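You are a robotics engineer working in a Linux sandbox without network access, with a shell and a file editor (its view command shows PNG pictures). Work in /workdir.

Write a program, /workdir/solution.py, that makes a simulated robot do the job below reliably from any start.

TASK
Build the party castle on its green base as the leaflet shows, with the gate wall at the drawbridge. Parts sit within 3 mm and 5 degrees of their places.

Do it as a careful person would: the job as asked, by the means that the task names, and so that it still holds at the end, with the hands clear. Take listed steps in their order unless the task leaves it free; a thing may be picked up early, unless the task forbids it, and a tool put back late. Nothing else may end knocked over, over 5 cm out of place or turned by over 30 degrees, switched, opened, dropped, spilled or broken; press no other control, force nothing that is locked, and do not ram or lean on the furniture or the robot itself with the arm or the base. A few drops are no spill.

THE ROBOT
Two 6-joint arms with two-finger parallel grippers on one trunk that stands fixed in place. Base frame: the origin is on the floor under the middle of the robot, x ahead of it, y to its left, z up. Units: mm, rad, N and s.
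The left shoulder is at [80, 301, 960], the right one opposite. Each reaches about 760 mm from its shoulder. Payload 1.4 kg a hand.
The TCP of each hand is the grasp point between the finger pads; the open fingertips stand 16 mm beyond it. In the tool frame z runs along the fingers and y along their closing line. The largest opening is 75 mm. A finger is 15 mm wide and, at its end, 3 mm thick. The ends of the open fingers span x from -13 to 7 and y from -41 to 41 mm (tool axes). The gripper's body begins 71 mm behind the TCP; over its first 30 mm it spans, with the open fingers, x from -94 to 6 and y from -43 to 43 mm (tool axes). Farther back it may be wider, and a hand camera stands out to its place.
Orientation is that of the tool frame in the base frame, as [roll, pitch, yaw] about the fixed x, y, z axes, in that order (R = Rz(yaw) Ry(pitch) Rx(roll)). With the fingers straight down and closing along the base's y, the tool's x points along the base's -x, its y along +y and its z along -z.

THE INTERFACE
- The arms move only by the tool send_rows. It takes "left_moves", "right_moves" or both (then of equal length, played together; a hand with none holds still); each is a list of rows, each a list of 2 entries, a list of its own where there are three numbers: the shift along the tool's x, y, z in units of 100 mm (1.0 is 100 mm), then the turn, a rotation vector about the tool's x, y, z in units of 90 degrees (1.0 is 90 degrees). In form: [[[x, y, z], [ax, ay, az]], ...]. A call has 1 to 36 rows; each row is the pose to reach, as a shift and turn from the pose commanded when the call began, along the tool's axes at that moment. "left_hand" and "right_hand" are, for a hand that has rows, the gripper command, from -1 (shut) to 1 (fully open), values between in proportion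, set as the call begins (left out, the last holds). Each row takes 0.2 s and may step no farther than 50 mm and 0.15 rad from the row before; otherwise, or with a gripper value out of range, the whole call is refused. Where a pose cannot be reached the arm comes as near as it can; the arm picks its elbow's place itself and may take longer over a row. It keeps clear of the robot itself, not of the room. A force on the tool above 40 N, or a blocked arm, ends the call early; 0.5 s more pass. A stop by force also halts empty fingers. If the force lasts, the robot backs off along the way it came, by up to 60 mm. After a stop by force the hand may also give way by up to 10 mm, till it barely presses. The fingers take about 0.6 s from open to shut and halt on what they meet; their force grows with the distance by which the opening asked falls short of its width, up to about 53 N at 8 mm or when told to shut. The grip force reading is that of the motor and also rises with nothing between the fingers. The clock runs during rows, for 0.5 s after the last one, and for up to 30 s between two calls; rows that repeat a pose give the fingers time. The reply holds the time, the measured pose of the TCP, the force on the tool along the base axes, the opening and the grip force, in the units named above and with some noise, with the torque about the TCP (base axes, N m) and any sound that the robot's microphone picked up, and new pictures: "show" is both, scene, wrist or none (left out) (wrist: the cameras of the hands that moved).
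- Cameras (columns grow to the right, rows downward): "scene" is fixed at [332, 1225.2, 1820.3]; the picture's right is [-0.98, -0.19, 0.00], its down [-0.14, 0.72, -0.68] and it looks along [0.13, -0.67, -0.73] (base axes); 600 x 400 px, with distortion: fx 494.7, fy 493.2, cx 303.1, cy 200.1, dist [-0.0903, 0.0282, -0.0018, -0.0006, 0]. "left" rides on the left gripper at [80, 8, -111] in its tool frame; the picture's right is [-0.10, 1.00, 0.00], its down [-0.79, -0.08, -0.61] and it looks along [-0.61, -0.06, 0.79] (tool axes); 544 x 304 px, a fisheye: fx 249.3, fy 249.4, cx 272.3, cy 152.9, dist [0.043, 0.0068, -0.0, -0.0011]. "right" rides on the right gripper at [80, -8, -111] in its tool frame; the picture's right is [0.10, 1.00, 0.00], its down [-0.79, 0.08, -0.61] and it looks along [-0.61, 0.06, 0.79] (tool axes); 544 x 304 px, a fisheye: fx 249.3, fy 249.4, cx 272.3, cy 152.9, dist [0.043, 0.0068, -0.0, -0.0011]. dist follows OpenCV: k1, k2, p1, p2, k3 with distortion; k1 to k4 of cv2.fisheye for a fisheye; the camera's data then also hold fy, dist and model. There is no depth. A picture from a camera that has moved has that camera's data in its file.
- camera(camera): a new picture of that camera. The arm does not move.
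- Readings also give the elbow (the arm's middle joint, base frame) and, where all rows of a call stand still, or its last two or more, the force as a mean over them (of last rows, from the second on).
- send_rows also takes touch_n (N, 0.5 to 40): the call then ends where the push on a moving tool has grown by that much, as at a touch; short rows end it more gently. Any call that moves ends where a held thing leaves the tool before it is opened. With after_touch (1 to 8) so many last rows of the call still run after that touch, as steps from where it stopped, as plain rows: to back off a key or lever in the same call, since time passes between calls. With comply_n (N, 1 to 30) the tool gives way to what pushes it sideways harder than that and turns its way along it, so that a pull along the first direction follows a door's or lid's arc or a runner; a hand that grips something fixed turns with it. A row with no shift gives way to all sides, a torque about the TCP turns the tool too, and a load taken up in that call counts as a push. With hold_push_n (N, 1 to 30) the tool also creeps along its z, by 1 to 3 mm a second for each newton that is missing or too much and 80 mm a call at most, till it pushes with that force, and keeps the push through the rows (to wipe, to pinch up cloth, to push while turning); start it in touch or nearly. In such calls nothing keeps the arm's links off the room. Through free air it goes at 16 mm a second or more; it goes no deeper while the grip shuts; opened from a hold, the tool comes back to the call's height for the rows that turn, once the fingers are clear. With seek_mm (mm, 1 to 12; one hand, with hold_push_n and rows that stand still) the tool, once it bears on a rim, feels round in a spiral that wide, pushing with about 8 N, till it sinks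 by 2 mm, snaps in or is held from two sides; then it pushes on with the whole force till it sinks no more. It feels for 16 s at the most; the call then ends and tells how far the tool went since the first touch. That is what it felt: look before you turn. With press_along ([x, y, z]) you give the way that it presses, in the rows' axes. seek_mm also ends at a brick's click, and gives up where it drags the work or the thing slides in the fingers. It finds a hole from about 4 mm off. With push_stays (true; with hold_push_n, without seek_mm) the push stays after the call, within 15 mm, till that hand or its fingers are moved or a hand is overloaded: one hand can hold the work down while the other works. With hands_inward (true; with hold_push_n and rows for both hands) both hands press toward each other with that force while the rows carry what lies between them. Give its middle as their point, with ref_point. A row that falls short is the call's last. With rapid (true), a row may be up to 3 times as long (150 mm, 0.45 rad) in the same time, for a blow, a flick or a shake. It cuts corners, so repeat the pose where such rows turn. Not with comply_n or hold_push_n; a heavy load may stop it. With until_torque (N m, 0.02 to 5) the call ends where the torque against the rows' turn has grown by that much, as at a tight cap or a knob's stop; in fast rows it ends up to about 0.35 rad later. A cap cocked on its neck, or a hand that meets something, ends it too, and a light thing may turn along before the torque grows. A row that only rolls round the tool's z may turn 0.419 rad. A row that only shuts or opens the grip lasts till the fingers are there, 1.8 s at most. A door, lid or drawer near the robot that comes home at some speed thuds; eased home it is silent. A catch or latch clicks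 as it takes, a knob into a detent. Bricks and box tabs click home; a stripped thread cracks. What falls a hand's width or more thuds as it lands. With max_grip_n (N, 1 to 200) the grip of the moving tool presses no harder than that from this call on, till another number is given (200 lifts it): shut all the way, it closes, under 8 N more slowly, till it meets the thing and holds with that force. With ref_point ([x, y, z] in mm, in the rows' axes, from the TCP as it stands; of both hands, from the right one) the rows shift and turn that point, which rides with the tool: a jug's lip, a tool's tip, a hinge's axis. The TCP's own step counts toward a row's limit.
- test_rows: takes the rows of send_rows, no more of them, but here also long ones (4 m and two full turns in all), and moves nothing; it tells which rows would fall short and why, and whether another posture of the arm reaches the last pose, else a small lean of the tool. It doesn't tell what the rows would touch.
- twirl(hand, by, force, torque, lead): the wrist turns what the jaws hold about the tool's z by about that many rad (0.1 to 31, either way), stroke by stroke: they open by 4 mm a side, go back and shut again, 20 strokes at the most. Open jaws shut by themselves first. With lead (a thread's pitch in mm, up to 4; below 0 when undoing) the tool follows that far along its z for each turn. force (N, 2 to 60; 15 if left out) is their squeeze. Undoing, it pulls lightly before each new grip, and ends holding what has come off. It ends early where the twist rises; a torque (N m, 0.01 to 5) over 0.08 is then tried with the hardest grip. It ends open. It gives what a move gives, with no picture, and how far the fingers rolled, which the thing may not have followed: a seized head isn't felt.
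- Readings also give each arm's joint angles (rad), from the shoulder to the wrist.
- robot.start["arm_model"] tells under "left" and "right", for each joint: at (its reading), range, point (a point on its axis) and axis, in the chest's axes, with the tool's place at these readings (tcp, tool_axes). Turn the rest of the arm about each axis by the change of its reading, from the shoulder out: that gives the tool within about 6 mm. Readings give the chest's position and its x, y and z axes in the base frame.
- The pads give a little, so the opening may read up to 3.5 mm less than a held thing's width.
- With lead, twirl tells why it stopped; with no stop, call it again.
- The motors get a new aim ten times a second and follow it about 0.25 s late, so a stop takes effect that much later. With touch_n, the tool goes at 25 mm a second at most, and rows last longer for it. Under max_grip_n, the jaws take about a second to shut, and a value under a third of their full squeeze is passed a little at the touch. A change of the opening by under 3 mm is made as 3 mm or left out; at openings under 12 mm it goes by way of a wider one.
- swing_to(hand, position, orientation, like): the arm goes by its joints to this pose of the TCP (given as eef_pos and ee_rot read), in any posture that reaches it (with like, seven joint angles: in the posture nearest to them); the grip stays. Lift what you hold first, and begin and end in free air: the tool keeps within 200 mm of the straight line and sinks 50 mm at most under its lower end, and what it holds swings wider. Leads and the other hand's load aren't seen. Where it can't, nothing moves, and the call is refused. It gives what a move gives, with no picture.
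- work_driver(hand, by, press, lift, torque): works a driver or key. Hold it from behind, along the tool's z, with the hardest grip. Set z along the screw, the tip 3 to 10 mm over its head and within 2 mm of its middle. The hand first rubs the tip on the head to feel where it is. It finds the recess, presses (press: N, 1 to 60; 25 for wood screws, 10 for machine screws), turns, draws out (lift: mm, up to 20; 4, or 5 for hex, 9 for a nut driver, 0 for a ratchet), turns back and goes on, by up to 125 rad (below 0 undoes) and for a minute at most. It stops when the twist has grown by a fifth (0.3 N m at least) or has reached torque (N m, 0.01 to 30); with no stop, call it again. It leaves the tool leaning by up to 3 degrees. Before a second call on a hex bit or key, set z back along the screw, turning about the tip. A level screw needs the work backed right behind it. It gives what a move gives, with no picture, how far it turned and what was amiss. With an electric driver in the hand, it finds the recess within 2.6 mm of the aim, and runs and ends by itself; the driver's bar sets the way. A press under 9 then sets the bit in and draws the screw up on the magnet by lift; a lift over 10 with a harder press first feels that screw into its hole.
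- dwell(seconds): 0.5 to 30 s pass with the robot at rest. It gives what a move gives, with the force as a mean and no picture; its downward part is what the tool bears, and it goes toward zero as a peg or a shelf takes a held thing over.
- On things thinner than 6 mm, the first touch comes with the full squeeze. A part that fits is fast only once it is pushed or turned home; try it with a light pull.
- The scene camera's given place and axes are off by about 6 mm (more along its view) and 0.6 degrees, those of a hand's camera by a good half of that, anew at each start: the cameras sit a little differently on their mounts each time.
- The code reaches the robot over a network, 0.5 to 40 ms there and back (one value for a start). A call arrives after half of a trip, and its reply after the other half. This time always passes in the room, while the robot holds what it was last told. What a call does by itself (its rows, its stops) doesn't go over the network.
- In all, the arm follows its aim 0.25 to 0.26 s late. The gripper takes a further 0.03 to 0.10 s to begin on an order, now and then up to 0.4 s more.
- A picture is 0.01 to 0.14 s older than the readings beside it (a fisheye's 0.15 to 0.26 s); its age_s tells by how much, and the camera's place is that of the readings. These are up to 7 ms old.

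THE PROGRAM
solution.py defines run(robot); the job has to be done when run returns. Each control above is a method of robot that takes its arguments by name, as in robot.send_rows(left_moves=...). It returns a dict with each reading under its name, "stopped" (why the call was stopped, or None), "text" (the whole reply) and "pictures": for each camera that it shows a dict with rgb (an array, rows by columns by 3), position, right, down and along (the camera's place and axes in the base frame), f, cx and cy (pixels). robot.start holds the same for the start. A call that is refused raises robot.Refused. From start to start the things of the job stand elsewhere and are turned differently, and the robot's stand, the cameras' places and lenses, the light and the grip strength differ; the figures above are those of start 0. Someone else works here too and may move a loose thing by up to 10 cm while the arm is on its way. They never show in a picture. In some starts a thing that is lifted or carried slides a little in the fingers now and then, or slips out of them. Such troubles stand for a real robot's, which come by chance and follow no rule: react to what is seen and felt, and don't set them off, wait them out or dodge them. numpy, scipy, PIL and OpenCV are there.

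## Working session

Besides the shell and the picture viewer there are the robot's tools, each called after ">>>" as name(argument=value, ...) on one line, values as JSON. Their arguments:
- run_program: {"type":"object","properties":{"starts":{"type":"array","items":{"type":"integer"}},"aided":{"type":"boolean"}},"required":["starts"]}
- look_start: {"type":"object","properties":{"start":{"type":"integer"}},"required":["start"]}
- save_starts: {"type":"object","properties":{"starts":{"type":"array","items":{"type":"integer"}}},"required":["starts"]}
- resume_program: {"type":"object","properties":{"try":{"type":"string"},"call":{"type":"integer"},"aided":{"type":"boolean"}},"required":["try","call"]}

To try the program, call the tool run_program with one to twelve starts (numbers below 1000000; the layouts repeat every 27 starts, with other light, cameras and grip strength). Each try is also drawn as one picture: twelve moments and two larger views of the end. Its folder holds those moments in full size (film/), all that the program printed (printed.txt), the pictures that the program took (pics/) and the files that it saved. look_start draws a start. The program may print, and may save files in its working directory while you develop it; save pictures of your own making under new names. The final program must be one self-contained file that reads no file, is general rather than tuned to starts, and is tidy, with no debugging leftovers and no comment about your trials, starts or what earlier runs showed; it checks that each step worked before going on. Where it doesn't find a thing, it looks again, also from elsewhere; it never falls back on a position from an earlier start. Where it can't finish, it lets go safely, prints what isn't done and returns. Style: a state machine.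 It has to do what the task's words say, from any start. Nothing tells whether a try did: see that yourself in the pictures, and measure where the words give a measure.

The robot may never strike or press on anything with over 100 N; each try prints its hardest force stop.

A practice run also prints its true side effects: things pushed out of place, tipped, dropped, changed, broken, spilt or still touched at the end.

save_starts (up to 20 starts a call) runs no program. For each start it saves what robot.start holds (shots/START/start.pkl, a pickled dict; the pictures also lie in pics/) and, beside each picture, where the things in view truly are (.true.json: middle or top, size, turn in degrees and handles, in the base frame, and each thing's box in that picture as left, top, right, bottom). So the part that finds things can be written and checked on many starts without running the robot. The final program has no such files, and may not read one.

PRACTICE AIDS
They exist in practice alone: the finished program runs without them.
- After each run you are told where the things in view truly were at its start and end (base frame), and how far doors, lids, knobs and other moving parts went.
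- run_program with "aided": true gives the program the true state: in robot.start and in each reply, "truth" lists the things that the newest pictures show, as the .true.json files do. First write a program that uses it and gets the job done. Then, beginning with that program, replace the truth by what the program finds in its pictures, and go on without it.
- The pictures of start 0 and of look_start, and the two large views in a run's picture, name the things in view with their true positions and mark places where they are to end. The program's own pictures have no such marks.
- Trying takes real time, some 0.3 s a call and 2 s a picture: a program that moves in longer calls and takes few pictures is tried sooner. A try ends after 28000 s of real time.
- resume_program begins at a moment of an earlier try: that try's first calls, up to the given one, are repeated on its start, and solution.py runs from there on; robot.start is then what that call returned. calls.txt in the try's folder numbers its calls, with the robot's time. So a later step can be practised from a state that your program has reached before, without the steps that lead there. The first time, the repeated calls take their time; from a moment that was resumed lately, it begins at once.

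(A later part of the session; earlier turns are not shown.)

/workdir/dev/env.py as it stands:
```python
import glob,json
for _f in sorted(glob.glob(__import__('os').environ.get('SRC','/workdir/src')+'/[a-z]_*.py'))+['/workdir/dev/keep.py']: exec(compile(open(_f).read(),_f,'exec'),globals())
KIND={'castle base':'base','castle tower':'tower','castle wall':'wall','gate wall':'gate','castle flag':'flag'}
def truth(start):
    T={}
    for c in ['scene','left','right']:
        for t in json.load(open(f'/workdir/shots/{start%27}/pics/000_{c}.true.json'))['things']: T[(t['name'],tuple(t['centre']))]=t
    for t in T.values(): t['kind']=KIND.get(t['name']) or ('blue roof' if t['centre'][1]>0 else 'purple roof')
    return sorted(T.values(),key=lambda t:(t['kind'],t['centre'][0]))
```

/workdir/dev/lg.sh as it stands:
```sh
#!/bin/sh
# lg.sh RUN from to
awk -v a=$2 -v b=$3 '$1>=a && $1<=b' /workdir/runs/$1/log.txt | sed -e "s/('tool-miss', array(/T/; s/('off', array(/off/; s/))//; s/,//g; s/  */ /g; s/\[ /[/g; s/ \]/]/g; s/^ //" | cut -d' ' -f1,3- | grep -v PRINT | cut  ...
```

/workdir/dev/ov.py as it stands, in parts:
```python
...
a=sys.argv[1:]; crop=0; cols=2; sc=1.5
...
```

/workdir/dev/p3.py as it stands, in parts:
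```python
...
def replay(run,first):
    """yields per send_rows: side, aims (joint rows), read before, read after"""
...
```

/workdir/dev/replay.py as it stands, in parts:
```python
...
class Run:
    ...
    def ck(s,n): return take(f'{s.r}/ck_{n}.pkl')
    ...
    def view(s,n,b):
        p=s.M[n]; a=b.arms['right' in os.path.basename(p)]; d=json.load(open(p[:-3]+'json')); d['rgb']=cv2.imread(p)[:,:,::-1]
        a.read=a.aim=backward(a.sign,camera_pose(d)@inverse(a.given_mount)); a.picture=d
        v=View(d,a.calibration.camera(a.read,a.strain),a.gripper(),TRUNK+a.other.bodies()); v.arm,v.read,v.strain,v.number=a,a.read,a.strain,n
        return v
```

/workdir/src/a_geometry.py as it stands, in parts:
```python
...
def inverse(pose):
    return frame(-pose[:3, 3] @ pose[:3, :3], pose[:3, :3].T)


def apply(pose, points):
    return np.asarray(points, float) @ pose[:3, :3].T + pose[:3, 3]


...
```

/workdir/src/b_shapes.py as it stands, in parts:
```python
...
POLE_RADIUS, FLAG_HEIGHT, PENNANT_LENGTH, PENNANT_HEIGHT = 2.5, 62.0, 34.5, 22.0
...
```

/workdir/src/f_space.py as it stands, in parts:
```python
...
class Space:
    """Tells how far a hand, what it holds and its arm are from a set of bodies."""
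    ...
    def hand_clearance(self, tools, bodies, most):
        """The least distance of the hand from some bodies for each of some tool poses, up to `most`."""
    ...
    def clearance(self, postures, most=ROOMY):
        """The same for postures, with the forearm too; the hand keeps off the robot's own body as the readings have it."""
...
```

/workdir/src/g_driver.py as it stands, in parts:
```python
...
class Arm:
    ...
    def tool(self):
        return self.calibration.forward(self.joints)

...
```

```bash
cd /workdir && dev/lg.sh 053_start206 289 414 190 | grep -E "found|->|GONE|TRULY|TROUBLE" | head; ls runs/053_start206/pics | head -100 | tr '\n' ' ' | cut -c1-1500; cat src/i_finding.py
```

```text
289 found [('leaflet' [777 499]) ('rack' [549 -172]) ('stand' [522 448])] missing {'tower': 1}
325 found [('leaflet' [777 499]) ('rack' [549 -172]) ('stand' [522 448])] missing {'tower': 1}
325 -> front right tower [722 582 785] left pinch [0. 0. 72.] tilt 68 in part 68 skew 12 open 75.0 rest None cpu 1
340 grip 0 -> 43.8 F [-10.1 -3.9 3.8]
342 grip 0 -> 43.8 F [5.5 2.8 -4.7] sag 20.6
365 grip 62.0 -> 61.8 F [-3.3 2.9 4.3]
368 -> front left tower [580 674 752] left pinch [0. 0. 84.] tilt 46 in part 135 skew 12 open 75.0 rest (array([497 447 761] dtype=int32) 90) cpu 3
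386 grip 0 -> 43.8 F [9.2 5.7 0.]
388 grip 0 -> 43.8 F [10.7 5.8 -4.1] sag 16.7
389 TRULY MOVED castle tower [640. 612. 783.]
000_left.json 000_left.png 000_right.json 000_right.png 000_scene.json 000_scene.png 012_left.json 012_left.png 017_left.json 017_left.png 020_left.json 020_left.png 022_left.json 022_left.png 025_left.json 025_left.png 027_left.json 027_left.png 030_left.json 030_left.png 032_left.json 032_left.png 035_left.json 035_left.png 038_left.json 038_left.png 040_left.json 040_left.png 043_left.json 043_left.png 046_left.json 046_left.png 052_right.json 052_right.png 055_right.json 055_right.png 057_right.json 057_right.png 060_right.json 060_right.png 062_right.json 062_right.png 065_right.json 065_right.png 067_right.json 067_right.png 070_right.json 070_right.png 072_right.json 072_right.png 075_right.json 075_right.png 077_right.json 077_right.png 080_right.json 080_right.png 086_left.json 086_left.png 088_left.json 088_left.png 091_left.json 091_left.png 093_left.json 093_left.png 095_left.json 095_left.png 097_left.json 097_left.png 100_left.json 100_left.png 102_left.json 102_left.png 108_right.json 108_right.png 110_right.json 110_right.png 112_right.json 112_right.png 115_right.json 115_right.png 117_right.json 117_right.png 119_right.json 119_right.png 121_right.json 121_right.png 126_left.json 126_left.png 129_left.json 129_left.png 131_left.json 131_left.png 133_left.json 133_left.png 144_left.json 144_left.png 149_right.json 149_right.png 150_left.json 150_left.png 


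# ---------------------------------------------------------------- finding things


class Thing(Body):
    """A part of the castle, or a fixture."""

    def __init__(self, kind, pose):
        super().__init__(pose, SHAPES[kind])
        self.kind = kind
        self.stance = None  # its pose in the base's frame, once it is in its place


def paint_of(view, paint):
    return likeness(view.image, PAINT_TABLE[PAINT_NAMES.index(paint)])


def agreement(sightings, body):
    """How many of a body's edge points are found where they should be, and what share of those in view that is."""
    own = [sighting for sighting in sightings if sighting.body is body]
    count = sum(sighting.agreeing() for sighting in own)
    return count, count / max(1, sum(len(sighting.points) for sighting in own))


def shown(sightings, body, least=0.3):
    """Whether a body is found where it should be: not if clearly less than the `least` share of its edges are.
    None if too little of it is in view to tell."""
    own = [sighting for sighting in sightings if sighting.body is body]
    count, total = sum(sighting.agreeing() for sighting in own), sum(len(sighting.points) for sighting in own)
    return False if count < least * total - 14 else True if count >= max(22, 0.42 * total) else None


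def spot_base(view):
    """The base's pose, flat on the table, from one picture that shows nearly all of it; or None."""
    mask = cv2.morphologyEx((paint_of(view, "green") > 0.5).astype(np.uint8), cv2.MORPH_OPEN, np.ones((3, 3)))
    _, labels, sizes, _ = cv2.connectedComponentsWithStats(cv2.dilate(mask, np.ones((9, 9))))
    found = []
    for label in np.argsort(-sizes[1:, cv2.CC_STAT_AREA])[:3] + 1:
        pixels = np.argwhere((labels == label) & (mask > 0))[:, ::-1]
        middle, sides, angle = cv2.minAreaRect(view.on_level(pixels, BASE_TOP - 3)[:, :2].astype(np.float32))
        if min(sides) < 150 or max(sides) > 300:
            continue
        for quarter in range(4):
            base = Thing("base", standing(*middle, BASE_TOP, (angle + 90 * quarter) * DEG))
            sightings, _ = fit([view], [base], [Belief(base, spread(25, [3, 3, 8]))], reaches=(20, 12, 8, 4, 2, 1.5))
            found.append((*agreement(sightings, base), base.pose))
    count, share, pose = max(found, key=lambda entry: entry[0], default=(0, 0, None))
    return standing(*pose[:2, 3], BASE_TOP, yaw_of(pose)) if count > 100 and share > 0.55 else None


def locate(thing, views, others, weight, reaches):
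    """Fits one thing to the nearest pictures that show it; returns its agreement with them."""
    probes = apply(thing.pose, LOOKS[thing.kind].corners)
    near = sorted(views, key=lambda view: norm(view.pose[:3, 3] - thing.centre))
    used = [copy.copy(view) for view in itertools.islice((view for view in near if view.shows(probes).mean() > 0.4), 7)]
    beliefs = [Belief(thing, weight)] + [Belief(view, spread(0.7, 0.15)) for view in used]
    sightings = fit(used, [thing], beliefs, others, reaches)[0]
    count, share = agreement(sightings, thing)
    return count - 0.7 * max((sighting.agreeing() for sighting in sightings), default=0), share


# How each kind is picked out: its paint, the corners of a convex patch of that, and the ways that it may rest,
# each as its lean, the heights over the table and the turns to try.
Look = collections.namedtuple("Look", "paint corners rests")
WALL_RESTS = [(0, (9,), range(0, 180, 12)), (90, (4, 20), range(0, 360, 20))]
ROOF_RESTS = [(0, (0, 9, 18), (0,)), (15, (0,), range(0, 360, 45)), (116, (4, 18), range(0, 360, 30))]
FLAG_RESTS = [(0, (7,), range(0, 360, 15)), (90, (4, 18), range(0, 360, 20)), (-90, (4, 18), range(0, 360, 20))]
LOOKS = {
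    "base": Look("green", rectangle((-105, 105), (-110, 110)), []),
    "tower": Look("cream", box((-22, 22), (-22, 22), (0, TOWER_HEIGHT)).corners, []),
    "wall": Look("grey", box((-WALL_HALF, WALL_HALF), (-3, 3), (0, WALL_HEIGHT - 4)).corners, WALL_RESTS),
    "gate": Look("pink", box((-WALL_HALF, WALL_HALF), (-3, 3), (0, GATE_HEIGHT - 4)).corners, WALL_RESTS),
    "blue roof": Look("blue", SHAPES["blue roof"].corners[::4], ROOF_RESTS),
    "purple roof": Look("purple", SHAPES["purple roof"].corners[::4], ROOF_RESTS),
    "flag": Look("yellow", SHAPES["flag"].solids[1].corners, FLAG_RESTS),
    "rack": Look("board", rectangle((-139, 139), (-134, 134), BOARD_HEIGHT), []),
    "stand": Look("board", rectangle((-139, 139), (-134, 134), BOARD_HEIGHT), []),
    "leaflet": Look("green", apply(PAGE, PAGE_PATCHES[0]), [(0, (0,), range(-40, 41, 3))]),
}
HOLDERS = {"rack": (("wall", "gate"), RACK_PLACES), "stand": (("flag",), STAND_PLACES)}
FIXTURES = ("leaflet", *HOLDERS)
COMPASS = np.array(circle(1, 0, 12))[:, :2]
WINDOW_SPOTS = np.array([apply(turn(Z, quarter * math.pi / 2), (side * WINDOW_MIDDLE, -TOWER_HALF, np.mean(WINDOW_HEIGHTS)))
                         for quarter in range(4) for side in (-1, 1)])


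def placed_at(poses, points):
    return np.asarray(points, float) @ poses[:, :3, :3].transpose(0, 2, 1) + poses[:, None, :3, 3]


def read_off(view, values, pixels):
    """A map's values at pixels, and which of those the picture shows."""
    columns, rows = np.moveaxis(np.clip(np.round(pixels), 0, view.size - 1).astype(int), -1, 0)
    return values[rows, columns], view.contains(pixels) & view.open_pixels[rows, columns]


def filling(views, maps, poses, corners):
    """How well the paint in the pictures fills the outline of a convex patch at each pose, and ends there."""
    places = placed_at(poses, corners)
    total, count = np.zeros(len(poses)), np.zeros(len(poses))
    outward = np.vstack([COMPASS, unit(COMPASS + np.roll(COMPASS, 1, 0))])
    for view, values in zip(views, maps):
        near = np.flatnonzero(view.shows(places.mean(1)) & (norm(places.mean(1) - view.pose[:3, 3]) < 600))
        pixels = view.project(places[near])
        rim = np.take_along_axis(pixels, (pixels @ COMPASS.T).argmax(1)[..., None], 1)
        rim = np.hstack([rim, (rim + np.roll(rim, 1, 1)) / 2])
        inside, seen = read_off(view, values, 0.75 * rim + 0.25 * rim.mean(1, keepdims=True))
        outside = read_off(view, values, rim + 4 * outward)[0]
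        total[near] += (inside * (1 - 0.7 * outside) * seen).mean(1)
        count[near] += seen.mean(1)
    return total / (count + 1)


def blobs(view, values, least, most):
    """The middles of the patches in a map that have between so many pixels."""
    _, _, sizes, middles = cv2.connectedComponentsWithStats(((values > 0.5) & view.open_pixels).astype(np.uint8))
    return middles[1:][(sizes[1:, cv2.CC_STAT_AREA] >= least) & (sizes[1:, cv2.CC_STAT_AREA] <= most)]


def resting(kind, lean):
    """The pose of a thing that is tipped about its x axis by so many degrees and rests on the level z = 0."""
    pose = turn(X, lean * DEG)
    return shifted(pose, -Z * apply(pose, SHAPES[kind].corners)[:, 2].min())


def blob_guesses(kind, views, maps):
    """Poses that put the middle of a thing's paint on the middle of a patch, for each way that it may rest."""
    rests = np.reshape([standing(0, 0, TABLE + height, yaw * DEG) @ resting(kind, lean)
                        for lean, heights, yaws in LOOKS[kind].rests for height in heights for yaw in yaws], (-1, 4, 4))
    middles = placed_at(rests, LOOKS[kind].corners).mean(1)
    for view, values in zip(views, maps):
        for pixel in blobs(view, values, 15 if kind == "flag" else 150, 30000):
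            poses = rests.copy()
            poses[:, :3, 3] += view.on_level(pixel, middles[:, 2]) - middles
            yield from poses


def window_map(view):
    """Where a picture has small patches that are more purple than the cream round them."""
    logs = np.log(view.image + 4)
    blue = cv2.GaussianBlur(logs[..., 2] - logs[..., 1], (0, 0), 0.8)
    peaks = cv2.morphologyEx(blue, cv2.MORPH_TOPHAT, np.ones((15, 15)))
    return ramp(peaks, 0.2, 0.12) * ramp(blue, 0.03, 0.1) * (logs[..., 0] > logs[..., 1] + 0.03)


def tower_guesses(views, maps):
    """Poses of a tower, upright, leaning or lying, whose upper face has its windows on two patches."""
    middle = WINDOW_SPOTS[:2].mean(0)
    for view, values in zip(views, maps):
        pixels = blobs(view, values, 5, 700)
        for lean in (0, 25, 55, 78, 90, 105):
            rest = shifted(resting("tower", -lean), Z * (TABLE + 4))
            places = view.on_level(pixels, apply(rest, middle)[2])
            gaps = places[:, None] - places
            for i, j in np.argwhere(abs(norm(gaps) - 2 * WINDOW_MIDDLE) < 4.5):
                pose = turn(Z, math.atan2(gaps[i, j, 1], gaps[i, j, 0])) @ rest
                pose = shifted(pose, (places[i] + places[j]) / 2 - apply(pose, middle))
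                if apply(inverse(pose), view.pose[:3, 3])[1] < -2 * TOWER_HALF:
                    yield pose


def peg_guesses(views):
    """Poses of an upright tower that has its peg on a small wooden patch; seen from above it shows no windows."""
    for view in views:
        for pixel, height in itertools.product(blobs(view, paint_of(view, "wood"), 30, 700), (0, BOARD_HEIGHT)):
            x, y, _ = view.on_level(pixel, TABLE + height + TOWER_HEIGHT + 0.7 * PEG_HEIGHT)
            yield from (standing(x, y, TABLE + height, yaw * DEG) for yaw in range(0, 90, 15))


def holder_guesses(kind, known):
    """Poses of a part in each place of its holder, or of a holder round each of its parts."""
    for holder, (kinds, places) in HOLDERS.items():
        for thing, place in itertools.product(known, places):
            if thing.kind == holder and kind in kinds:
                yield thing.pose @ place
            elif thing.kind in kinds and kind == holder:
                for pose in (thing.pose @ turn(Z, half) @ inverse(place) for half in (0, math.pi)):
                    yield standing(*pose[:2, 3], TABLE, yaw_of(pose))


def guesses(kind, views, known):
    """Likely poses of a thing of this kind, the likeliest first."""
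    maps = [paint_of(view, LOOKS[kind].paint) for view in views]
    windows = [window_map(view) for view in views] if kind == "tower" else []
    held = list(holder_guesses(kind, known))
    marked = [*tower_guesses(views, windows), *peg_guesses(views)] if windows else []
    poses = np.reshape([*held, *blob_guesses(kind, views, maps), *marked], (-1, 4, 4))
    favour = 0.3 * (np.arange(len(poses)) < len(held))
    kept = (abs(poses[:, 0, 3] - 510) < 390) & (abs(poses[:, 1, 3] - 100) < 700)
    poses = poses[kept]
    scores = filling(views, maps, poses, LOOKS[kind].corners) + favour[kept]
    if kind == "leaflet":
        scores += filling(views, maps, poses, apply(PAGE, PAGE_PATCHES[1]))
    if windows:
        hits, seen = zip(*(read_off(view, cv2.dilate(values, np.ones((5, 5))), view.project(placed_at(poses, WINDOW_SPOTS)))
                           for view, values in zip(views, windows)))
        scores += (np.array(hits) * seen).sum((0, 2)) / (np.sum(seen, (0, 2)) + 8)
    order = np.argsort(-scores)
    return poses[order[scores[order] > 0.15]]


def overlap(thing, other):
    """Whether two things would be in the same place; boards only count among themselves."""
    if (thing.kind in HOLDERS) != (other.kind in HOLDERS):
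        return False
    cores = [apply(body.pose, 0.7 * body.shape.edges[::8, :3] + 0.3 * body.shape.centre) for body in (thing, other)]
    near = 6 if thing.kind == other.kind else -4
    return min(thing.distance(cores[1]).min(), other.distance(cores[0]).min()) < near


def search(kind, count, views, known):
    """Up to so many things of a kind that the pictures show besides the known ones."""
    found, tried = [], []
    weight = spread([10, 10, 0.5], [0.1, 0.1, 6]) if kind in FIXTURES else spread(8, 10)
    for pose in guesses(kind, views, known):
        thing, corners = Thing(kind, pose), apply(pose, LOOKS[kind].corners)
        if any(norm(corners[:, None] - earlier).min(1).max() < 9 for earlier in tried):
            continue
        if any(overlap(thing, other) for other in known) or sum(overlap(thing, entry[2]) for entry in found) >= 3:
            continue
        tried.append(corners)
        points, share = locate(thing, views, known, weight, (24, 16) * (kind == "leaflet") + (10, 6, 3, 1.5))
        if points > 30 and share > 0.45 and not any(overlap(thing, other) for other in known):
            found.append((points * share ** 2, share, thing))
        best = []
        for _, share, thing in sorted(found, key=lambda entry: -entry[0]):
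            if len(best) < count and not any(overlap(thing, other) for _, other in best):
                best.append((share, thing))
        if len(tried) >= 6 + 7 * count or sum(share > 0.8 for share, _ in best) == count:
            break
    return [thing for _, thing in best] if tried else []
```

```bash
cd /workdir && cat dev/ov.py | head -40; python3 dev/ov.py 053_start206 172 198 206 208 -n
```

```text
# ov.py RUN call [call...] [-c crop] : overlays of the fits made on the pictures of these calls
import sys,pickle,glob,cv2,numpy as np
a=sys.argv[1:]; crop=0; cols=2; sc=1.5
for k in('-c','-n','-s'):
    if k in a:
        i=a.index(k); v=float(a[i+1]); del a[i:i+2]
        if k=='-c': crop=int(v)
        elif k=='-n': cols=int(v)
        else: sc=v
r=glob.glob('/workdir/runs/'+a[0])[0]; F=pickle.load(open(r+'/fits.pkl','rb')); ims=[]
import os
pics=sorted((p for p in glob.glob(r+'/pics/*.png') if not os.path.basename(p).startswith('000_')),key=lambda p:int(os.path.basename(p).split('_')[0]))
calls=[int(l.split()[0]) for l in open(r+'/calls.txt') if l.split()[-1]=='camera']; M=dict(zip(calls[::-1],pics[::-1]))
for n in map(int,a[1:]):
    p=[M[n]] if n in M else []
    if not p: print('no picture',n); continue
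    im=cv2.resize(cv2.imread(p[0]),None,fx=sc,fy=sc,interpolation=cv2.INTER_CUBIC); f=[x for x in F if x[1]==n]; c=np.array(im.shape[1::-1])/2
    if f:
        P=f[-1][3]; c=(np.median(P[:,:2],0)+.5)*sc
        for u,v,e in P:
            x,y=int(round((u+.5)*sc-.5)),int(round((v+.5)*sc-.5)); im[max(y,0):max(y+1+(sc>2),0),max(x,0):max(x+1+(sc>2),0)]=(0,0,255) if np.isnan(e) else (0,255,255) if abs(e)>1 else (255,255,0)
    if crop: im=cv2.getRectSubPix(im,(crop,crop),(int(c[0]),int(c[1])))
    im=im[::-1,::-1].copy(); cv2.putText(im,f'{n} {f[-1][0] if f else ""}',(3,14),0,.5,(0,255,255),1); ims.append(im)
while len(ims)%cols: ims.append(0*ims[0])
cv2.imwrite('/workdir/viz/a.png',np.vstack([np.hstack(ims[i:i+cols]) for i in range(0,len(ims),cols)]))Traceback (most recent call last):
  File "/workdir/dev/ov.py", line 6, in <module>
    i=a.index(k); v=float(a[i+1]); del a[i:i+2]
                          ~^^^^^
IndexError: list index out of range
```

```bash
cd /workdir && python3 dev/ov.py 053_start206 162 172 198 208 -s 1.4 -n 2
```

```text
(no output)
```

View /workdir/viz/a.png

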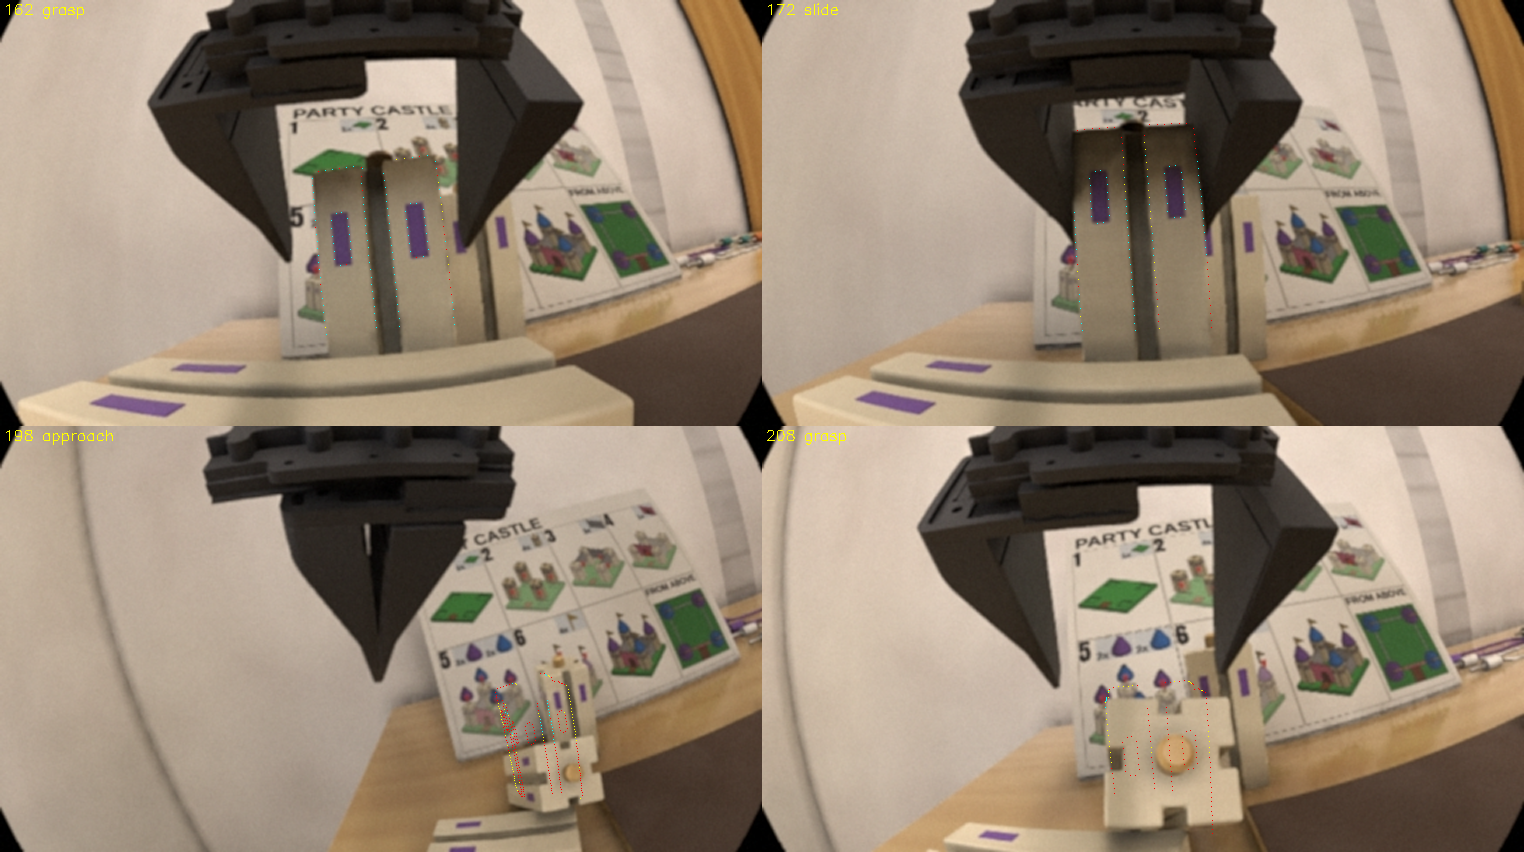

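```bash
cd /workdir && dev/lg.sh 053_start207 283 312 170 | grep -v confirm | cut -c1-170; echo; dev/lg.sh 053_start222 178 204 170 | grep -v confirm; echo; grep -E "TROUBLE|SLID|GONE|ABSENT|TRULY|found| -> [a-z]" runs/053_start222/log.txt | sed 's/  */ /g' | cut -c1-190 | awk '$1>480'
```

```text
283 grip 0 -> 43.7 F [6.8 0. -2.7] sag 5.2
284 hold [-0.2 0.4 -0.3 2.5 0.1 0.3] 167:213 43.7 true [-3 1 1] L90 Y-6
284 CHOOSE
284 SET_DOWN
286 SLID [4.7 -2.9 -0.5 -1.7 -3.4 -1.3] 160:207 43.7 true [-5 1 0] L3 Y-1
288 grip 62.0 -> 61.8 F [0.8 0.4 -0.1]
290 CHOOSE
290 -> back left tower [439 359 794] left pinch [0. 0. 72.] tilt 22 in part 23 skew 0 open 70.0 rest None cpu 1
290 APPROACH
293 GRASP
300 grip 0 -> 43.7 F [-0.9 0. 2.3]
302 grip 0 -> 43.7 F [2.9 -0.1 -2.7] sag 1.0
303 hold [-0.4 -0.1 0.2 -0.3 0.3 0.] 219:225 43.7 true [-4 2 2] L1 Y-0
303 CHOOSE
303 CARRY
304 TROUBLE stopped in row 5 (left hand): the held thing left the tool; the commanded pose is now the measured one
304 RECOVER
307 CHOOSE
307 INSPECT
312 TRULY MOVED castle tower [550. 364. 761.]

180 castle base 185:258/149:180 [-0. 0. 0.] part 199:211/198:217 cam 0.5 1.4 off [-0.4 0.3 -0.2 -0.1 0.3 90.2] true [-6 -2 0] L0 Y-0
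181 grip 62.0 -> 61.5 F [2.1 -0.1 1.]
182 CHECK_PLACE
184 castle base 222:248/150:180 [0. -0.2 0.] part 210:224/270:302 cam 1.7 1.3 off [-0.3 0.8 0.2 0.1 0.1 0.] true [-6 -2 0] L0 Y-0
184 CHOOSE
184 -> front right tower [388 538 752] left pinch [0. 0. 72.] tilt 23 in part 68 skew 0 open 70.0 rest None cpu 1
184 APPROACH
189 GRASP
196 grip 0 -> 43.9 F [-1.1 -0.5 1.5]
198 grip 0 -> 43.9 F [0.7 2.8 -3.3] sag 1.9
199 hold [-0.4 -0.2 -0.4 -0.6 1. -0.1] 160:190 43.9 true [-3 -2 1] L90 Y-11
199 CHOOSE
199 CARRY
200 TROUBLE stopped in row 5 (left hand): the held thing left the tool; the commanded pose is now the measured one
200 RECOVER
203 CHOOSE
203 INSPECT

 496 822 TRULY MOVED castle wall [544. 39. 779.]
 497 822 -> gate [ 463 -201 778] right pinch [ 0. 0. 52.] tilt 30 in part 30 skew 0 open 32.0 rest None cpu 2
 543 886 -> front left roof [ 713 -338 757] right pinch [ 0. 0. 10.99] tilt 45 in part 45 skew 0 open 75.0 rest None cpu 1
 588 950 -> back left roof [578 589 757] left pinch [ 0. 0. 10.99] tilt 45 in part 45 skew 0 open 75.0 rest None cpu 1
 629 1014 -> front right roof [331 329 763] left pinch [0. 0. 9.23] tilt 24 in part 8 skew 0 open 75.0 rest None cpu 1
 665 1064 -> back right roof [ 537 -340 766] right pinch [0. 0. 9.85] tilt 15 in part 15 skew 0 open 75.0 rest None cpu 0
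 704 1120 -> back left flag [405 237 770] right pinch [ 2. 0. 50.] tilt 45 in part 45 skew 32 open 59.0 rest None cpu 1
 749 1181 -> front left flag [463 237 771] left pinch [ 2. 0. 50.] tilt 25 in part 30 skew 8 open 35.0 rest None cpu 1
 775 1229 SLID [ 8.5 2.3 1.1 2.8 -9.2 3.1] 68:77/77:87 3.7 true [-6 -4 0] L10 Y1
 805 1269 -> front right flag [589 252 770] left pinch [ 2. 0. 50.] tilt 22 in part 23 skew 32 open 59.0 rest None cpu 1
 816 1289 TRULY MOVED tower roof [529. 103. 868.]
 816 1289 TRULY MOVED castle flag [513. 97. 905.]
 829 1313 TRULY MOVED tower roof [530. 96. 873.]
 829 1313 TRULY MOVED castle flag [520. 74. 905.]
 829 1313 TRULY MOVED castle flag [511. 244. 768.]
 831 1313 ABSENT front left flag 0:0/2:106 [ 1.1 0.9 0.5 1.1 -3.1 0.4] true [ 4 -33 1] L24 Y18
 834 1318 ABSENT front left flag 0:0/9:85 [ 1.8 -1.7 0.3 -4.6 0.3 -129.7] true [-23 -50 2] L24 Y148
 834 1318 ABSENT front left flag 0:0/10:85 [ 1.4 -1.5 0.2 -4.4 -0.8 -133.5] true [-24 -50 2] L24 Y152
 837 1324 ABSENT front left flag 0:0/10:85 [ 1.5 -1.6 0.2 -4.4 -0.7 -133.4] true [-25 -50 2] L24 Y152
 837 1324 ABSENT front left flag 0:0/1:63 [ 1. -1.2 0.1 -4. -1.6 -136.6] true [-24 -50 2] L24 Y155
 840 1330 ABSENT front left flag 0:0/0:63 [ 0.9 -1.2 0.1 -3.9 -1.7 -136.5] true [-24 -50 2] L24 Y155
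 840 1330 ABSENT front left flag 0:0/1:63 [ 0.7 -1.3 0.1 -3.5 -2.5 -136.6] true [-24 -50 2] L24 Y155
 843 1333 ABSENT front left flag 0:0/2:63 [ 0.8 -1.3 0.1 -3.6 -2.4 -136.6] true [-24 -50 2] L24 Y156
 843 1333 ABSENT front left flag 0:0/3:63 [ 1.1 -1.2 0.1 -4. -1.6 -137.4] true [-25 -50 2] L24 Y156
 846 1336 ABSENT front left flag 0:0/1:63 [ 1.1 -1.2 0.1 -4. -1.7 -137.3] true [-25 -50 2] L24 Y156
 846 1336 ABSENT front left flag 0:0/2:63 [ 0.6 -0.9 0.1 -3.3 -2.8 -137.1] true [-24 -51 2] L24 Y156
 850 1342 ABSENT front left flag 1:76/2:63 [ 0.7 -0.9 0.2 -3.4 -2.7 -137.1] true [-24 -50 2] L24 Y156
 850 1342 ABSENT front left flag 2:79/4:63 [ 1.4 -1. 1. -5.6 -0.9 -138.7] true [-26 -50 1] L24 Y158
 866 1382 ABSENT front left flag 0:97/0:103/0:50/0:109 [ 1.1 -1. 0.8 -5.2 -0.9 -138.7] true [-26 -50 1] L24 Y158
 866 1382 ABSENT front left flag 6:103/0:51/10:66/6:92 [ 1. -1.2 -0.4 4.7 -5. 72. ] true [-13 -16 3] L24 Y-53
 871 1394 found [('leaflet', [741, 443]), ('rack', [495, -258]), ('stand', [487, 343])] missing {'flag': 1}
 885 1413 found flag[509 239 772]L13 [('leaflet', [741, 443]), ('rack', [495, -258]), ('stand', [487, 343])] missing {}
 885 1413 -> front left flag [525 251 771] left pinch [ 2. 0. 50.] tilt 30 in part 30 skew 24 open 53.0 rest None cpu 1
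 930 1481 ABSENT front left roof 7:76/10:80 [ 0.9 -0.5 -0.2 0.3 0.3 0.2] true [ 1 -15 6] L23
 930 1481 TROUBLE the castle is not as it was
 969 1556 ABSENT front left roof 11:72/23:92 [ 0.6 -0.4 0.1 0.1 0.1 0. ] true [ -3 -13 6] L22
 969 1556 TROUBLE the castle is not as it was
 999 1609 ABSENT front left roof 9:79/5:67 [ 0.5 -0.3 -0.1 0.2 0.1 -0. ] true [ 4 -16 6] L24
 999 1609 TROUBLE the castle is not as it was
1006 1626 TRULY MOVED tower roof [688. -18. 751.]
1006 1626 TRULY MOVED castle flag [657. -42. 739.]
1014 1646 ABSENT front left roof 0:74/0:72/0:92/0:33 [ 0. 0. -0. -0. -0. -0.] true [ 29 -138 0] L0
1028 1669 found purple roof[696 -14 748]L114 flag[431 400 743]L90 [('leaflet', [741, 443]), ('rack', [495, -258]), ('stand', [487, 343])] missing {}
1035 1681 found purple roof[696 -13 751]L108 [('leaflet', [741, 443]), ('rack', [495, -258]), ('stand', [487, 343])] missing {}
1040 1689 found purple roof[695 -13 751]L108 [('leaflet', [741, 443]), ('rack', [495, -258]), ('stand', [487, 343])] missing {}
```

```bash
cd /workdir && dev/lg.sh 053_start222 790 832 175 | grep -v "shake"
```

```text
790 castle base 14:16/45:62 [-0.1 -0. 0.] part 51:73/71:87 cam 2.0 1.8 true [-6 -4 0] L1 Y1
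790 miss [-0.96 0.26 0.72 1.09 -0.95] h 11.3 hold [-7.1 0.1 4.6 -1.7 -9.9 -2.3]
793 castle base 13:16/45:63 [0.2 0.2 0.] part 61:73/70:85 cam 2.5 1.7 true [-5 -5 2] L1 Y0
793 miss [-0.23 0.31 0.63 0.54 0.53] h 10.6 hold [-7.5 0.1 4.5 -1.7 -10.2 -2.3]
796 dip F [-8.5 5. -1.4]
798 castle base 11:23/46:62 [-0.2 -0.5 -0.] part 43:49/58:61 cam 2.1 1.9 off [-0. 0. 6.1 1. 2.3 0.1] true [-5 -4 0] L2 Y1
798 PUSH_HOME
801 castle base 11:16/44:61 [-0.3 0.2 0.1] part 39:43/51:53 cam 2.0 2.0 off [-0.3 -0.1 0.5 -0.3 -0.1 0.2] true [-5 -4 1] L1 Y1
802 grip 23.0 -> 22.8 F [-0.1 0.5 0.1]
803 CHECK_PLACE
805 castle base 14:16/47:62 [-0.2 -0.2 -0.] part 74:105/91:93 cam 2.2 1.4 off [1.2 0.2 0.5 1.1 -3.4 0.3] true [-5 -5 1] L4 Y1
805 CHOOSE
805 -> front right flag [589 252 770] left pinch [2. 0. 50.] tilt 22 in part 23 skew 32 open 59.0 rest None cpu 1
805 APPROACH
810 GRASP
810 confirm flag True [-1.8 -0.8 0.3 1.8 -1.1 3.6] 75:104 T[13.1 -60.6 162.5 -28.8 -13.1 4.2] true [-67 -7 -2] L6 Y2
812 confirm flag True [-0.7 5.9 0.9 5.3 1.2 2.1] 77:106/95:108 T[-6.5 -11.2 55.1 -6. -1.6 -1.7] true [-68 -10 -1] L6 Y-0
814 confirm flag True [0.9 0.4 -1. -0.2 -0.2 0.2] 74:105/94:108/99:109 T[-2. -5.4 25.8 -0.1 0.1 -0.2] true [-68 -11 0] L6 Y-1
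816 TRULY MOVED tower roof [529. 103. 868.]
816 TRULY MOVED castle flag [513. 97. 905.]
816 confirm flag True [-0. 1.3 0. 0.3 0.3 -0.1] 76:106/94:109/99:110/89:109 T[-1.1 0.5 6.9 -0.3 0. -0.7] true [-69 -12 0] L6 Y-1
822 trim F [-1.8 1.5 -1.1]
823 grip 0 -> 3.7 F [10.3 0.2 -0.1]
825 grip 0 -> 3.7 F [-2.6 1.1 -1.5] sag 13.9
825 CHOOSE
825 CARRY
826 POST_OBSERVER
829 TRULY MOVED tower roof [530. 96. 873.]
829 TRULY MOVED castle flag [520. 74. 905.]
829 TRULY MOVED castle flag [511. 244. 768.]
829 LINE_UP
831 ABSENT front left flag 0:0/2:106 [1.1 0.9 0.5 1.1 -3.1 0.4] true [4 -33 1] L24 Y18
831 hold [-2.8 -0.4 -0.9 0.7 1. 5.3] 77:88/69:93 3.7 true [145 3 -54] L24 Y14
831 castle base 36:58/93:129 [0.2 0. 0.] part 50:75/63:93 cam 0.3 0.2 true [146 2 -54] L24 Y18
```

```bash
cd /workdir && cat dev/replay.py | head -50; cat src/f_space.py | head -110; cat src/d_arm.py | sed -n 60,125p
```

```text
exec(open('/workdir/dev/env.py').read())
import re
class Run:
    def __init__(s,name):
        s.r=r='/workdir/runs/'+name
        pics=sorted((p for p in glob.glob(r+'/pics/*.png') if not os.path.basename(p).startswith('000_')),key=lambda p:int(os.path.basename(p).split('_')[0]))
        calls=[int(l.split()[0]) for l in open(r+'/calls.txt') if l.split()[-1]=='camera']; s.M=dict(zip(calls[::-1],pics[::-1]))
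        s.log=open(r+'/log.txt').read().splitlines(); s.cks=sorted(int(re.findall(r'ck_(\d+)',p)[0]) for p in glob.glob(r+'/ck_*.pkl'))
    def ck(s,n): return take(f'{s.r}/ck_{n}.pkl')
    def marks(s,word): return [int(l.split()[0]) for l in s.log if l.split()[2:3]==[word]]
    def view(s,n,b):
        p=s.M[n]; a=b.arms['right' in os.path.basename(p)]; d=json.load(open(p[:-3]+'json')); d['rgb']=cv2.imread(p)[:,:,::-1]
        a.read=a.aim=backward(a.sign,camera_pose(d)@inverse(a.given_mount)); a.picture=d
        v=View(d,a.calibration.camera(a.read,a.strain),a.gripper(),TRUNK+a.other.bodies()); v.arm,v.read,v.strain,v.number=a,a.read,a.strain,n
        return v


# ---------------------------------------------------------------- free space

ROOMY = 22.0  # the clearance that free moves keep, in mm
CRUISE = 865.0  # long moves stay above this height if they can, clear of things that have been moved unseen
LIMB_RADII = (40, 46, 42, 42)
TOUCH = 3.0  # fingertips may come so much nearer to the table and the boards than to other things
TABLE_TOP = Body(frame((0, 0, TABLE - TOUCH)), Shape([box((-500, 1500), (-1500, 1500), (-100, 0))]))
TRUNK = [Body(np.eye(4), Shape([box((-200, 172), (-436, 436), (700, 864)), box((-200, 40), (-170, 170), (700, 1250))]))] + [
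    Body(frame(hub(sign)), Shape([turned([(52, -120), (52, 45)], 12)])) for sign in SIDES.values()]


def clustered(balls, size=32):
    """Splits balls (x, y, z, radius) into equally long groups of near neighbours."""
    if len(balls) <= size:
        return [balls[np.arange(size) % len(balls)]]
    order = np.argsort(balls[:, np.ptp(balls[:, :3], axis=0).argmax()], kind="stable")
    half = size * math.ceil(len(balls) / size / 2)
    return clustered(balls[order[:half]], size) + clustered(balls[order[half:]], size)


def skin_balls(solids, spacing, radius):
    points = np.vstack([solid.skin(spacing)[0] for solid in solids])
    return np.column_stack([points, np.full(len(points), radius)])


@functools.lru_cache(maxsize=None)
def hand_balls(sign, opening):
    """The hand as groups of balls: fine at the fingertips, coarser and with more to spare farther back."""
    solids = hand_shape(opening).solids
    pieces = [(solids[i:i + 1], spacing, radius) for finger in (0, 4)
              for i, spacing, radius in ((finger, 4.5, 0), (finger + 1, 7, 1.5), (finger + 2, 10, 3), (finger + 3, 13, 4))]
    pieces += [(solids[8:], 15, 6), (wrist_shape(sign).solids[:1], 24, 9), (wrist_shape(sign).solids[1:], 14, 5)]
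    return np.array([group for piece in pieces for group in clustered(skin_balls(*piece))])


@functools.lru_cache(maxsize=None)
def part_balls(shape):
    return np.array(clustered(skin_balls([Solid(shape.corners)], 9, 0)))


class Space:
    """Tells how far a hand, what it holds and its arm are from a set of bodies."""

    def __init__(self, arm, bodies, opening, load=None):
        """`load` is the held part as a body in the tool frame."""
        self.arm, self.bodies = arm, bodies
        self.balls = hand_balls(arm.sign, 3 * math.ceil(min(opening, FULL_OPENING) / 3))
        if load:
            held = part_balls(load.shape).copy()
            held[..., :3] = apply(load.pose, held[..., :3])
            self.balls = np.vstack([self.balls, held])
        self.centres = (self.balls[..., :3].min(1) + self.balls[..., :3].max(1)) / 2
        self.radii = (norm(self.balls[..., :3] - self.centres[:, None]) + self.balls[..., 3]).max(1)

    def hand_clearance(self, tools, bodies, most):
        """The least distance of the hand from some bodies for each of some tool poses, up to `most`."""
        least = np.full(len(tools), most, float)
        centres = self.centres @ tools[:, :3, :3].transpose(0, 2, 1) + tools[:, None, :3, 3]
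        low, high = centres.min(1) - self.radii.max() - most, centres.max(1) + self.radii.max() + most
        for body in bodies:
            corners = body.corners
            near = np.flatnonzero((low < corners.max(0)).all(1) & (high > corners.min(0)).all(1) & (least > -10))
            if not len(near):
                continue
            rough = body.distance(centres[near].reshape(-1, 3)).reshape(len(near), -1) - self.radii
            poses, groups = np.nonzero(rough < least[near, None])
            if len(poses):
                poses, balls = near[poses], self.balls[groups]
                points = balls[..., :3] @ tools[poses, :3, :3].transpose(0, 2, 1) + tools[poses, None, :3, 3]
                np.minimum.at(least, poses, (body.distance(points.reshape(-1, 3)).reshape(len(poses), -1) - balls[..., 3]).min(1))
        return least

    def clearance(self, postures, most=ROOMY):
        """The same for postures, with the forearm too; the hand keeps off the robot's own body as the readings have it."""
        postures = np.asarray(postures)
        calibration = self.arm.calibration
        tools, places = links(self.arm.sign, postures - calibration.offsets)
        least = np.minimum(self.hand_clearance(calibration.forward(postures), self.bodies, most), self.hand_clearance(tools, TRUNK, most))
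        shoulder, elbow, pitch, roll, motor = np.moveaxis(places, 1, 0)
        beads = np.stack([elbow + (pitch - elbow) * share for share in np.linspace(0, 1, 8)] + [(pitch + roll) / 2, motor], 1)
        low, high = beads.min((0, 1)) - LIMB_RADII[1] - most, beads.max((0, 1)) + LIMB_RADII[1] + most
        for body in self.bodies:
            corners = body.corners
            if (low < corners.max(0)).all() and (high > corners.min(0)).all():
                distances = body.distance(beads.reshape(-1, 3)).reshape(len(beads), -1)
                least = np.minimum(least, distances.min(1) - LIMB_RADII[1])
        centres = self.centres @ tools[:, :3, :3].transpose(0, 2, 1) + (tools[:, :3, 3] - shoulder)[:, None]
        upper = (elbow - shoulder)[:, None]
        shares = np.clip((centres * upper).sum(2) / UPPER_ARM ** 2, 0, 1)
        return np.minimum(least, (norm(centres - shares[..., None] * upper) - self.radii).min(1) - LIMB_RADII[0] - 5)


def travel(sign, postures):
    """How far the hand has gone at each posture of a path, in mm, with turns counted by the hand's far end."""
    tools = forward(sign, postures)
    cosines = ((tools[1:, :3, :3] * tools[:-1, :3, :3]).sum((1, 2)) - 1) / 2
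    steps = np.maximum(norm(np.diff(tools[:, :3, 3], axis=0)), 330 * np.arccos(np.clip(cosines, -1, 1)))
    return np.concatenate([[0], np.cumsum(steps + 1e-9)])


def filled(sign, postures, spacing):
    """A path through the postures in even steps of the joints."""
    path = [postures[0]]
    for start, end in itertools.pairwise(postures):
        count = math.ceil(travel(sign, np.linspace(start, end, 5))[-1] / spacing)
        path += list(np.linspace(start, end, count + 1)[1:])

    local = turns(2, -swing) @ axes @ DOWN
    pitch = np.arctan2(local[..., 0, 2], local[..., 2, 2])
    out = np.hypot(roll[..., 0], roll[..., 1]) - SHOULDER_OUT + WRIST_DROP * np.sin(pitch)
    up = roll[..., 2] + WRIST_DROP * np.cos(pitch)
    cosine = (out * out + up * up - UPPER_ARM ** 2 - FOREARM ** 2) / (2 * UPPER_ARM * FOREARM)
    bend = np.where(abs(cosine) < 1.01, np.arccos(np.clip(cosine, -1, 1)), np.nan)
    shoulder = np.arctan2(out, up) - np.arctan2(FOREARM * np.sin(bend), UPPER_ARM + FOREARM * np.cos(bend))
    elbow = bend + ELBOW_BEND
    return np.stack([-sign * swing, shoulder, elbow, pitch + math.pi - shoulder - elbow,
                     sign * np.arcsin(np.clip(-local[..., 1, 2], -1, 1)) + math.pi / 2,
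                     sign * np.arctan2(local[..., 1, 0], local[..., 1, 1])], -1)


def leeway(joints):
    """How far postures are from the joints' limits, in rad; negative if out of reach."""
    return np.nan_to_num(np.minimum(joints - LOWEST, HIGHEST - joints).min(-1), nan=-1.0)


def weight_torques(sign, joints):
    """Roughly the torque that the arm's own weight puts on each joint, in N m."""
    tool, places = links(sign, joints)
    shoulder, elbow, pitch, roll, _ = np.moveaxis(places, -2, 0)
    fingers, level = tool[..., :3, 2], turns(2, -sign * np.asarray(joints)[..., 0])[..., 1]
    masses = [(1.2, (shoulder + elbow) / 2), (0.8, (elbow + pitch) / 2), (0.45, (pitch + roll) / 2),
              (1.1, roll + 58 * fingers)]
    hinges = [(shoulder, level), (elbow, level), (pitch, level), (roll, sign * cross(level, unit(pitch - roll)))]
    torques = [sum(-9.81e-3 * mass * cross(axis, middle - place)[..., 2] for mass, middle in masses[i:])
               for i, (place, axis) in enumerate(hinges)]
    return np.stack([0 * torques[0], *torques, 0 * torques[0]], -1)


def finger_solids(sign, opening):
    """One finger, from sections at its depths: (z, far edge's x, pad's recess, thickness)."""
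    sections = [(16, -5.8, -0.2, 2.75), (-11.2, -29.7, 0.93, 7.5), (-30, -46.3, 1.7, 15.25), (-44, -67, 2.2, 20.5),
                (-50, -93, 2.5, 23.5), (-72, -93, 2.5, 24)]
    rings = [[(x, sign * (opening / 2 + y), z) for x in (6.15, far) for y in (recess, thick)] for z, far, recess, thick in sections]
    return [Solid(rings[0] + rings[1], "black"), Solid(rings[1] + rings[2], "black"),
            Solid(rings[2] + rings[3]), Solid(rings[3] + rings[4] + rings[5])]


@functools.lru_cache(maxsize=None)
def hand_shape(opening):
    """The gripper in its tool frame, open by so many (whole) mm."""
    rails = box((-94, 6), (-43, 43), (-101, -73))
    rack = box((-10, 6), (-41, 41), (-76, -62))
    return Shape([*finger_solids(1, opening), *finger_solids(-1, opening), rails, rack], spacing=2.0)


@functools.lru_cache(maxsize=None)
def wrist_shape(sign):
    """What lies behind the gripper, in its tool frame: the motor housing, and the camera on its stick."""
    housing = Solid(np.add(circle(32, -101, 8) + circle(32, -196, 8), (-44, 0, 0)))
    camera = box((67, 93), (8 * sign - 13, 8 * sign + 13), (-128, -100))
    return Shape([housing, camera, box((-10, 70), (8 * sign - 7, 8 * sign + 7), (-130, -103))])


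@functools.lru_cache(maxsize=None)
def limb_shape(length, radius):
    return Shape([turned([(radius / 2, -radius), (radius, -radius / 3), (radius, length + radius / 3),
                          (radius / 2, length + radius)], 8)])


def limb(start, end, radius):
    """A body round the line between two joints."""
    way = unit(end - start)
    return Body(frame(start, rotation(unit(cross(Z, way) + 1e-9 * X) * math.acos(way[2]))), limb_shape(round(norm(end - start)), radius))
```

```bash
cd /workdir && cat > dev/t81.py <<'EOF'
exec(open('/workdir/dev/replay.py').read())
R=Run('053_start222'); b=R.ck(805); a=b.arms[0]; a.opening=59
sl={s.name:p for s,p in b.placed.items()}
print({k:np.int32(p.centre).tolist() for k,p in sl.items() if 'left' in k})
for n in (807,808,809,810,812,814,816):
    if n not in R.M: continue
    v=R.view(n,b)
    if v.arm is not a: continue
    out=[]
    for k in('front left flag','front left roof','back left flag'):
        S=Space(a,[sl[k]],59); out.append((k,round(float(S.clearance([a.joints],80)[0]),1),round(float(S.hand_clearance(a.tool[None],[sl[k]],80)[0]),1)))
    print(n,np.round(a.joints,2),np.int32(a.tool[:3,3]),np.round(a.tool[:3,:3].T,1).tolist(),out)
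    f=sl['front left flag']; print('   flag top in tool',np.int32(apply(inverse(a.tool),apply(f.pose,[[0,0,FLAG_HEIGHT],[30,0,FLAG_HEIGHT-10]]))).tolist())
EOF
python3 dev/t81.py; python3 dev/ov.py 053_start222 810 812 814 816 -s 1.3 -n 2
```

```text
{'back left tower': [564, -25, 795], 'front left tower': [531, 111, 794], 'left wall': [548, 42, 779], 'front left roof': [530, 111, 867], 'back left roof': [565, -24, 866], 'back left flag': [549, -29, 903], 'front left flag': [514, 107, 903]}
809 [0.08 0.83 0.86 1.06 1.52 1.35] [597 202 957] [[-0.3, -1.0, -0.0], [-0.9, 0.3, -0.4], [0.4, -0.1, -0.9]] [('front left flag', 72.0, 72.0), ('front left roof', 80.0, 80.0), ('back left flag', 80.0, 80.0)]
   flag top in tool [[108, 42, 0], [124, 69, 0]]
812 [0.14 1.07 0.75 1.18 1.96 1.21] [578 250 849] [[-0.4, -0.8, -0.4], [-0.9, 0.5, -0.0], [0.2, 0.4, -0.9]] [('front left flag', 10.6, 10.6), ('front left roof', 15.6, 15.6), ('back left flag', 80.0, 80.0)]
   flag top in tool [[99, -20, -138], [121, 1, -136]]
814 [0.16 1.21 0.61 1.24 2.06 1.25] [583 256 819] [[-0.4, -0.8, -0.5], [-0.9, 0.4, 0.1], [0.2, 0.5, -0.9]] [('front left flag', 4.2, 4.2), ('front left roof', -3.9, -3.9), ('back left flag', 80.0, 80.0)]
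   flag top in tool [[80, -5, -176], [102, 15, -174]]
816 [0.14 1.22 0.68 1.16 2.05 1.22] [585 264 799] [[-0.4, -0.8, -0.5], [-0.9, 0.4, 0.1], [0.2, 0.5, -0.9]] [('front left flag', 12.5, 12.5), ('front left roof', -4.7, -4.7), ('back left flag', 80.0, 80.0)]
   flag top in tool [[77, -7, -197], [100, 14, -195]]
no picture 810
```

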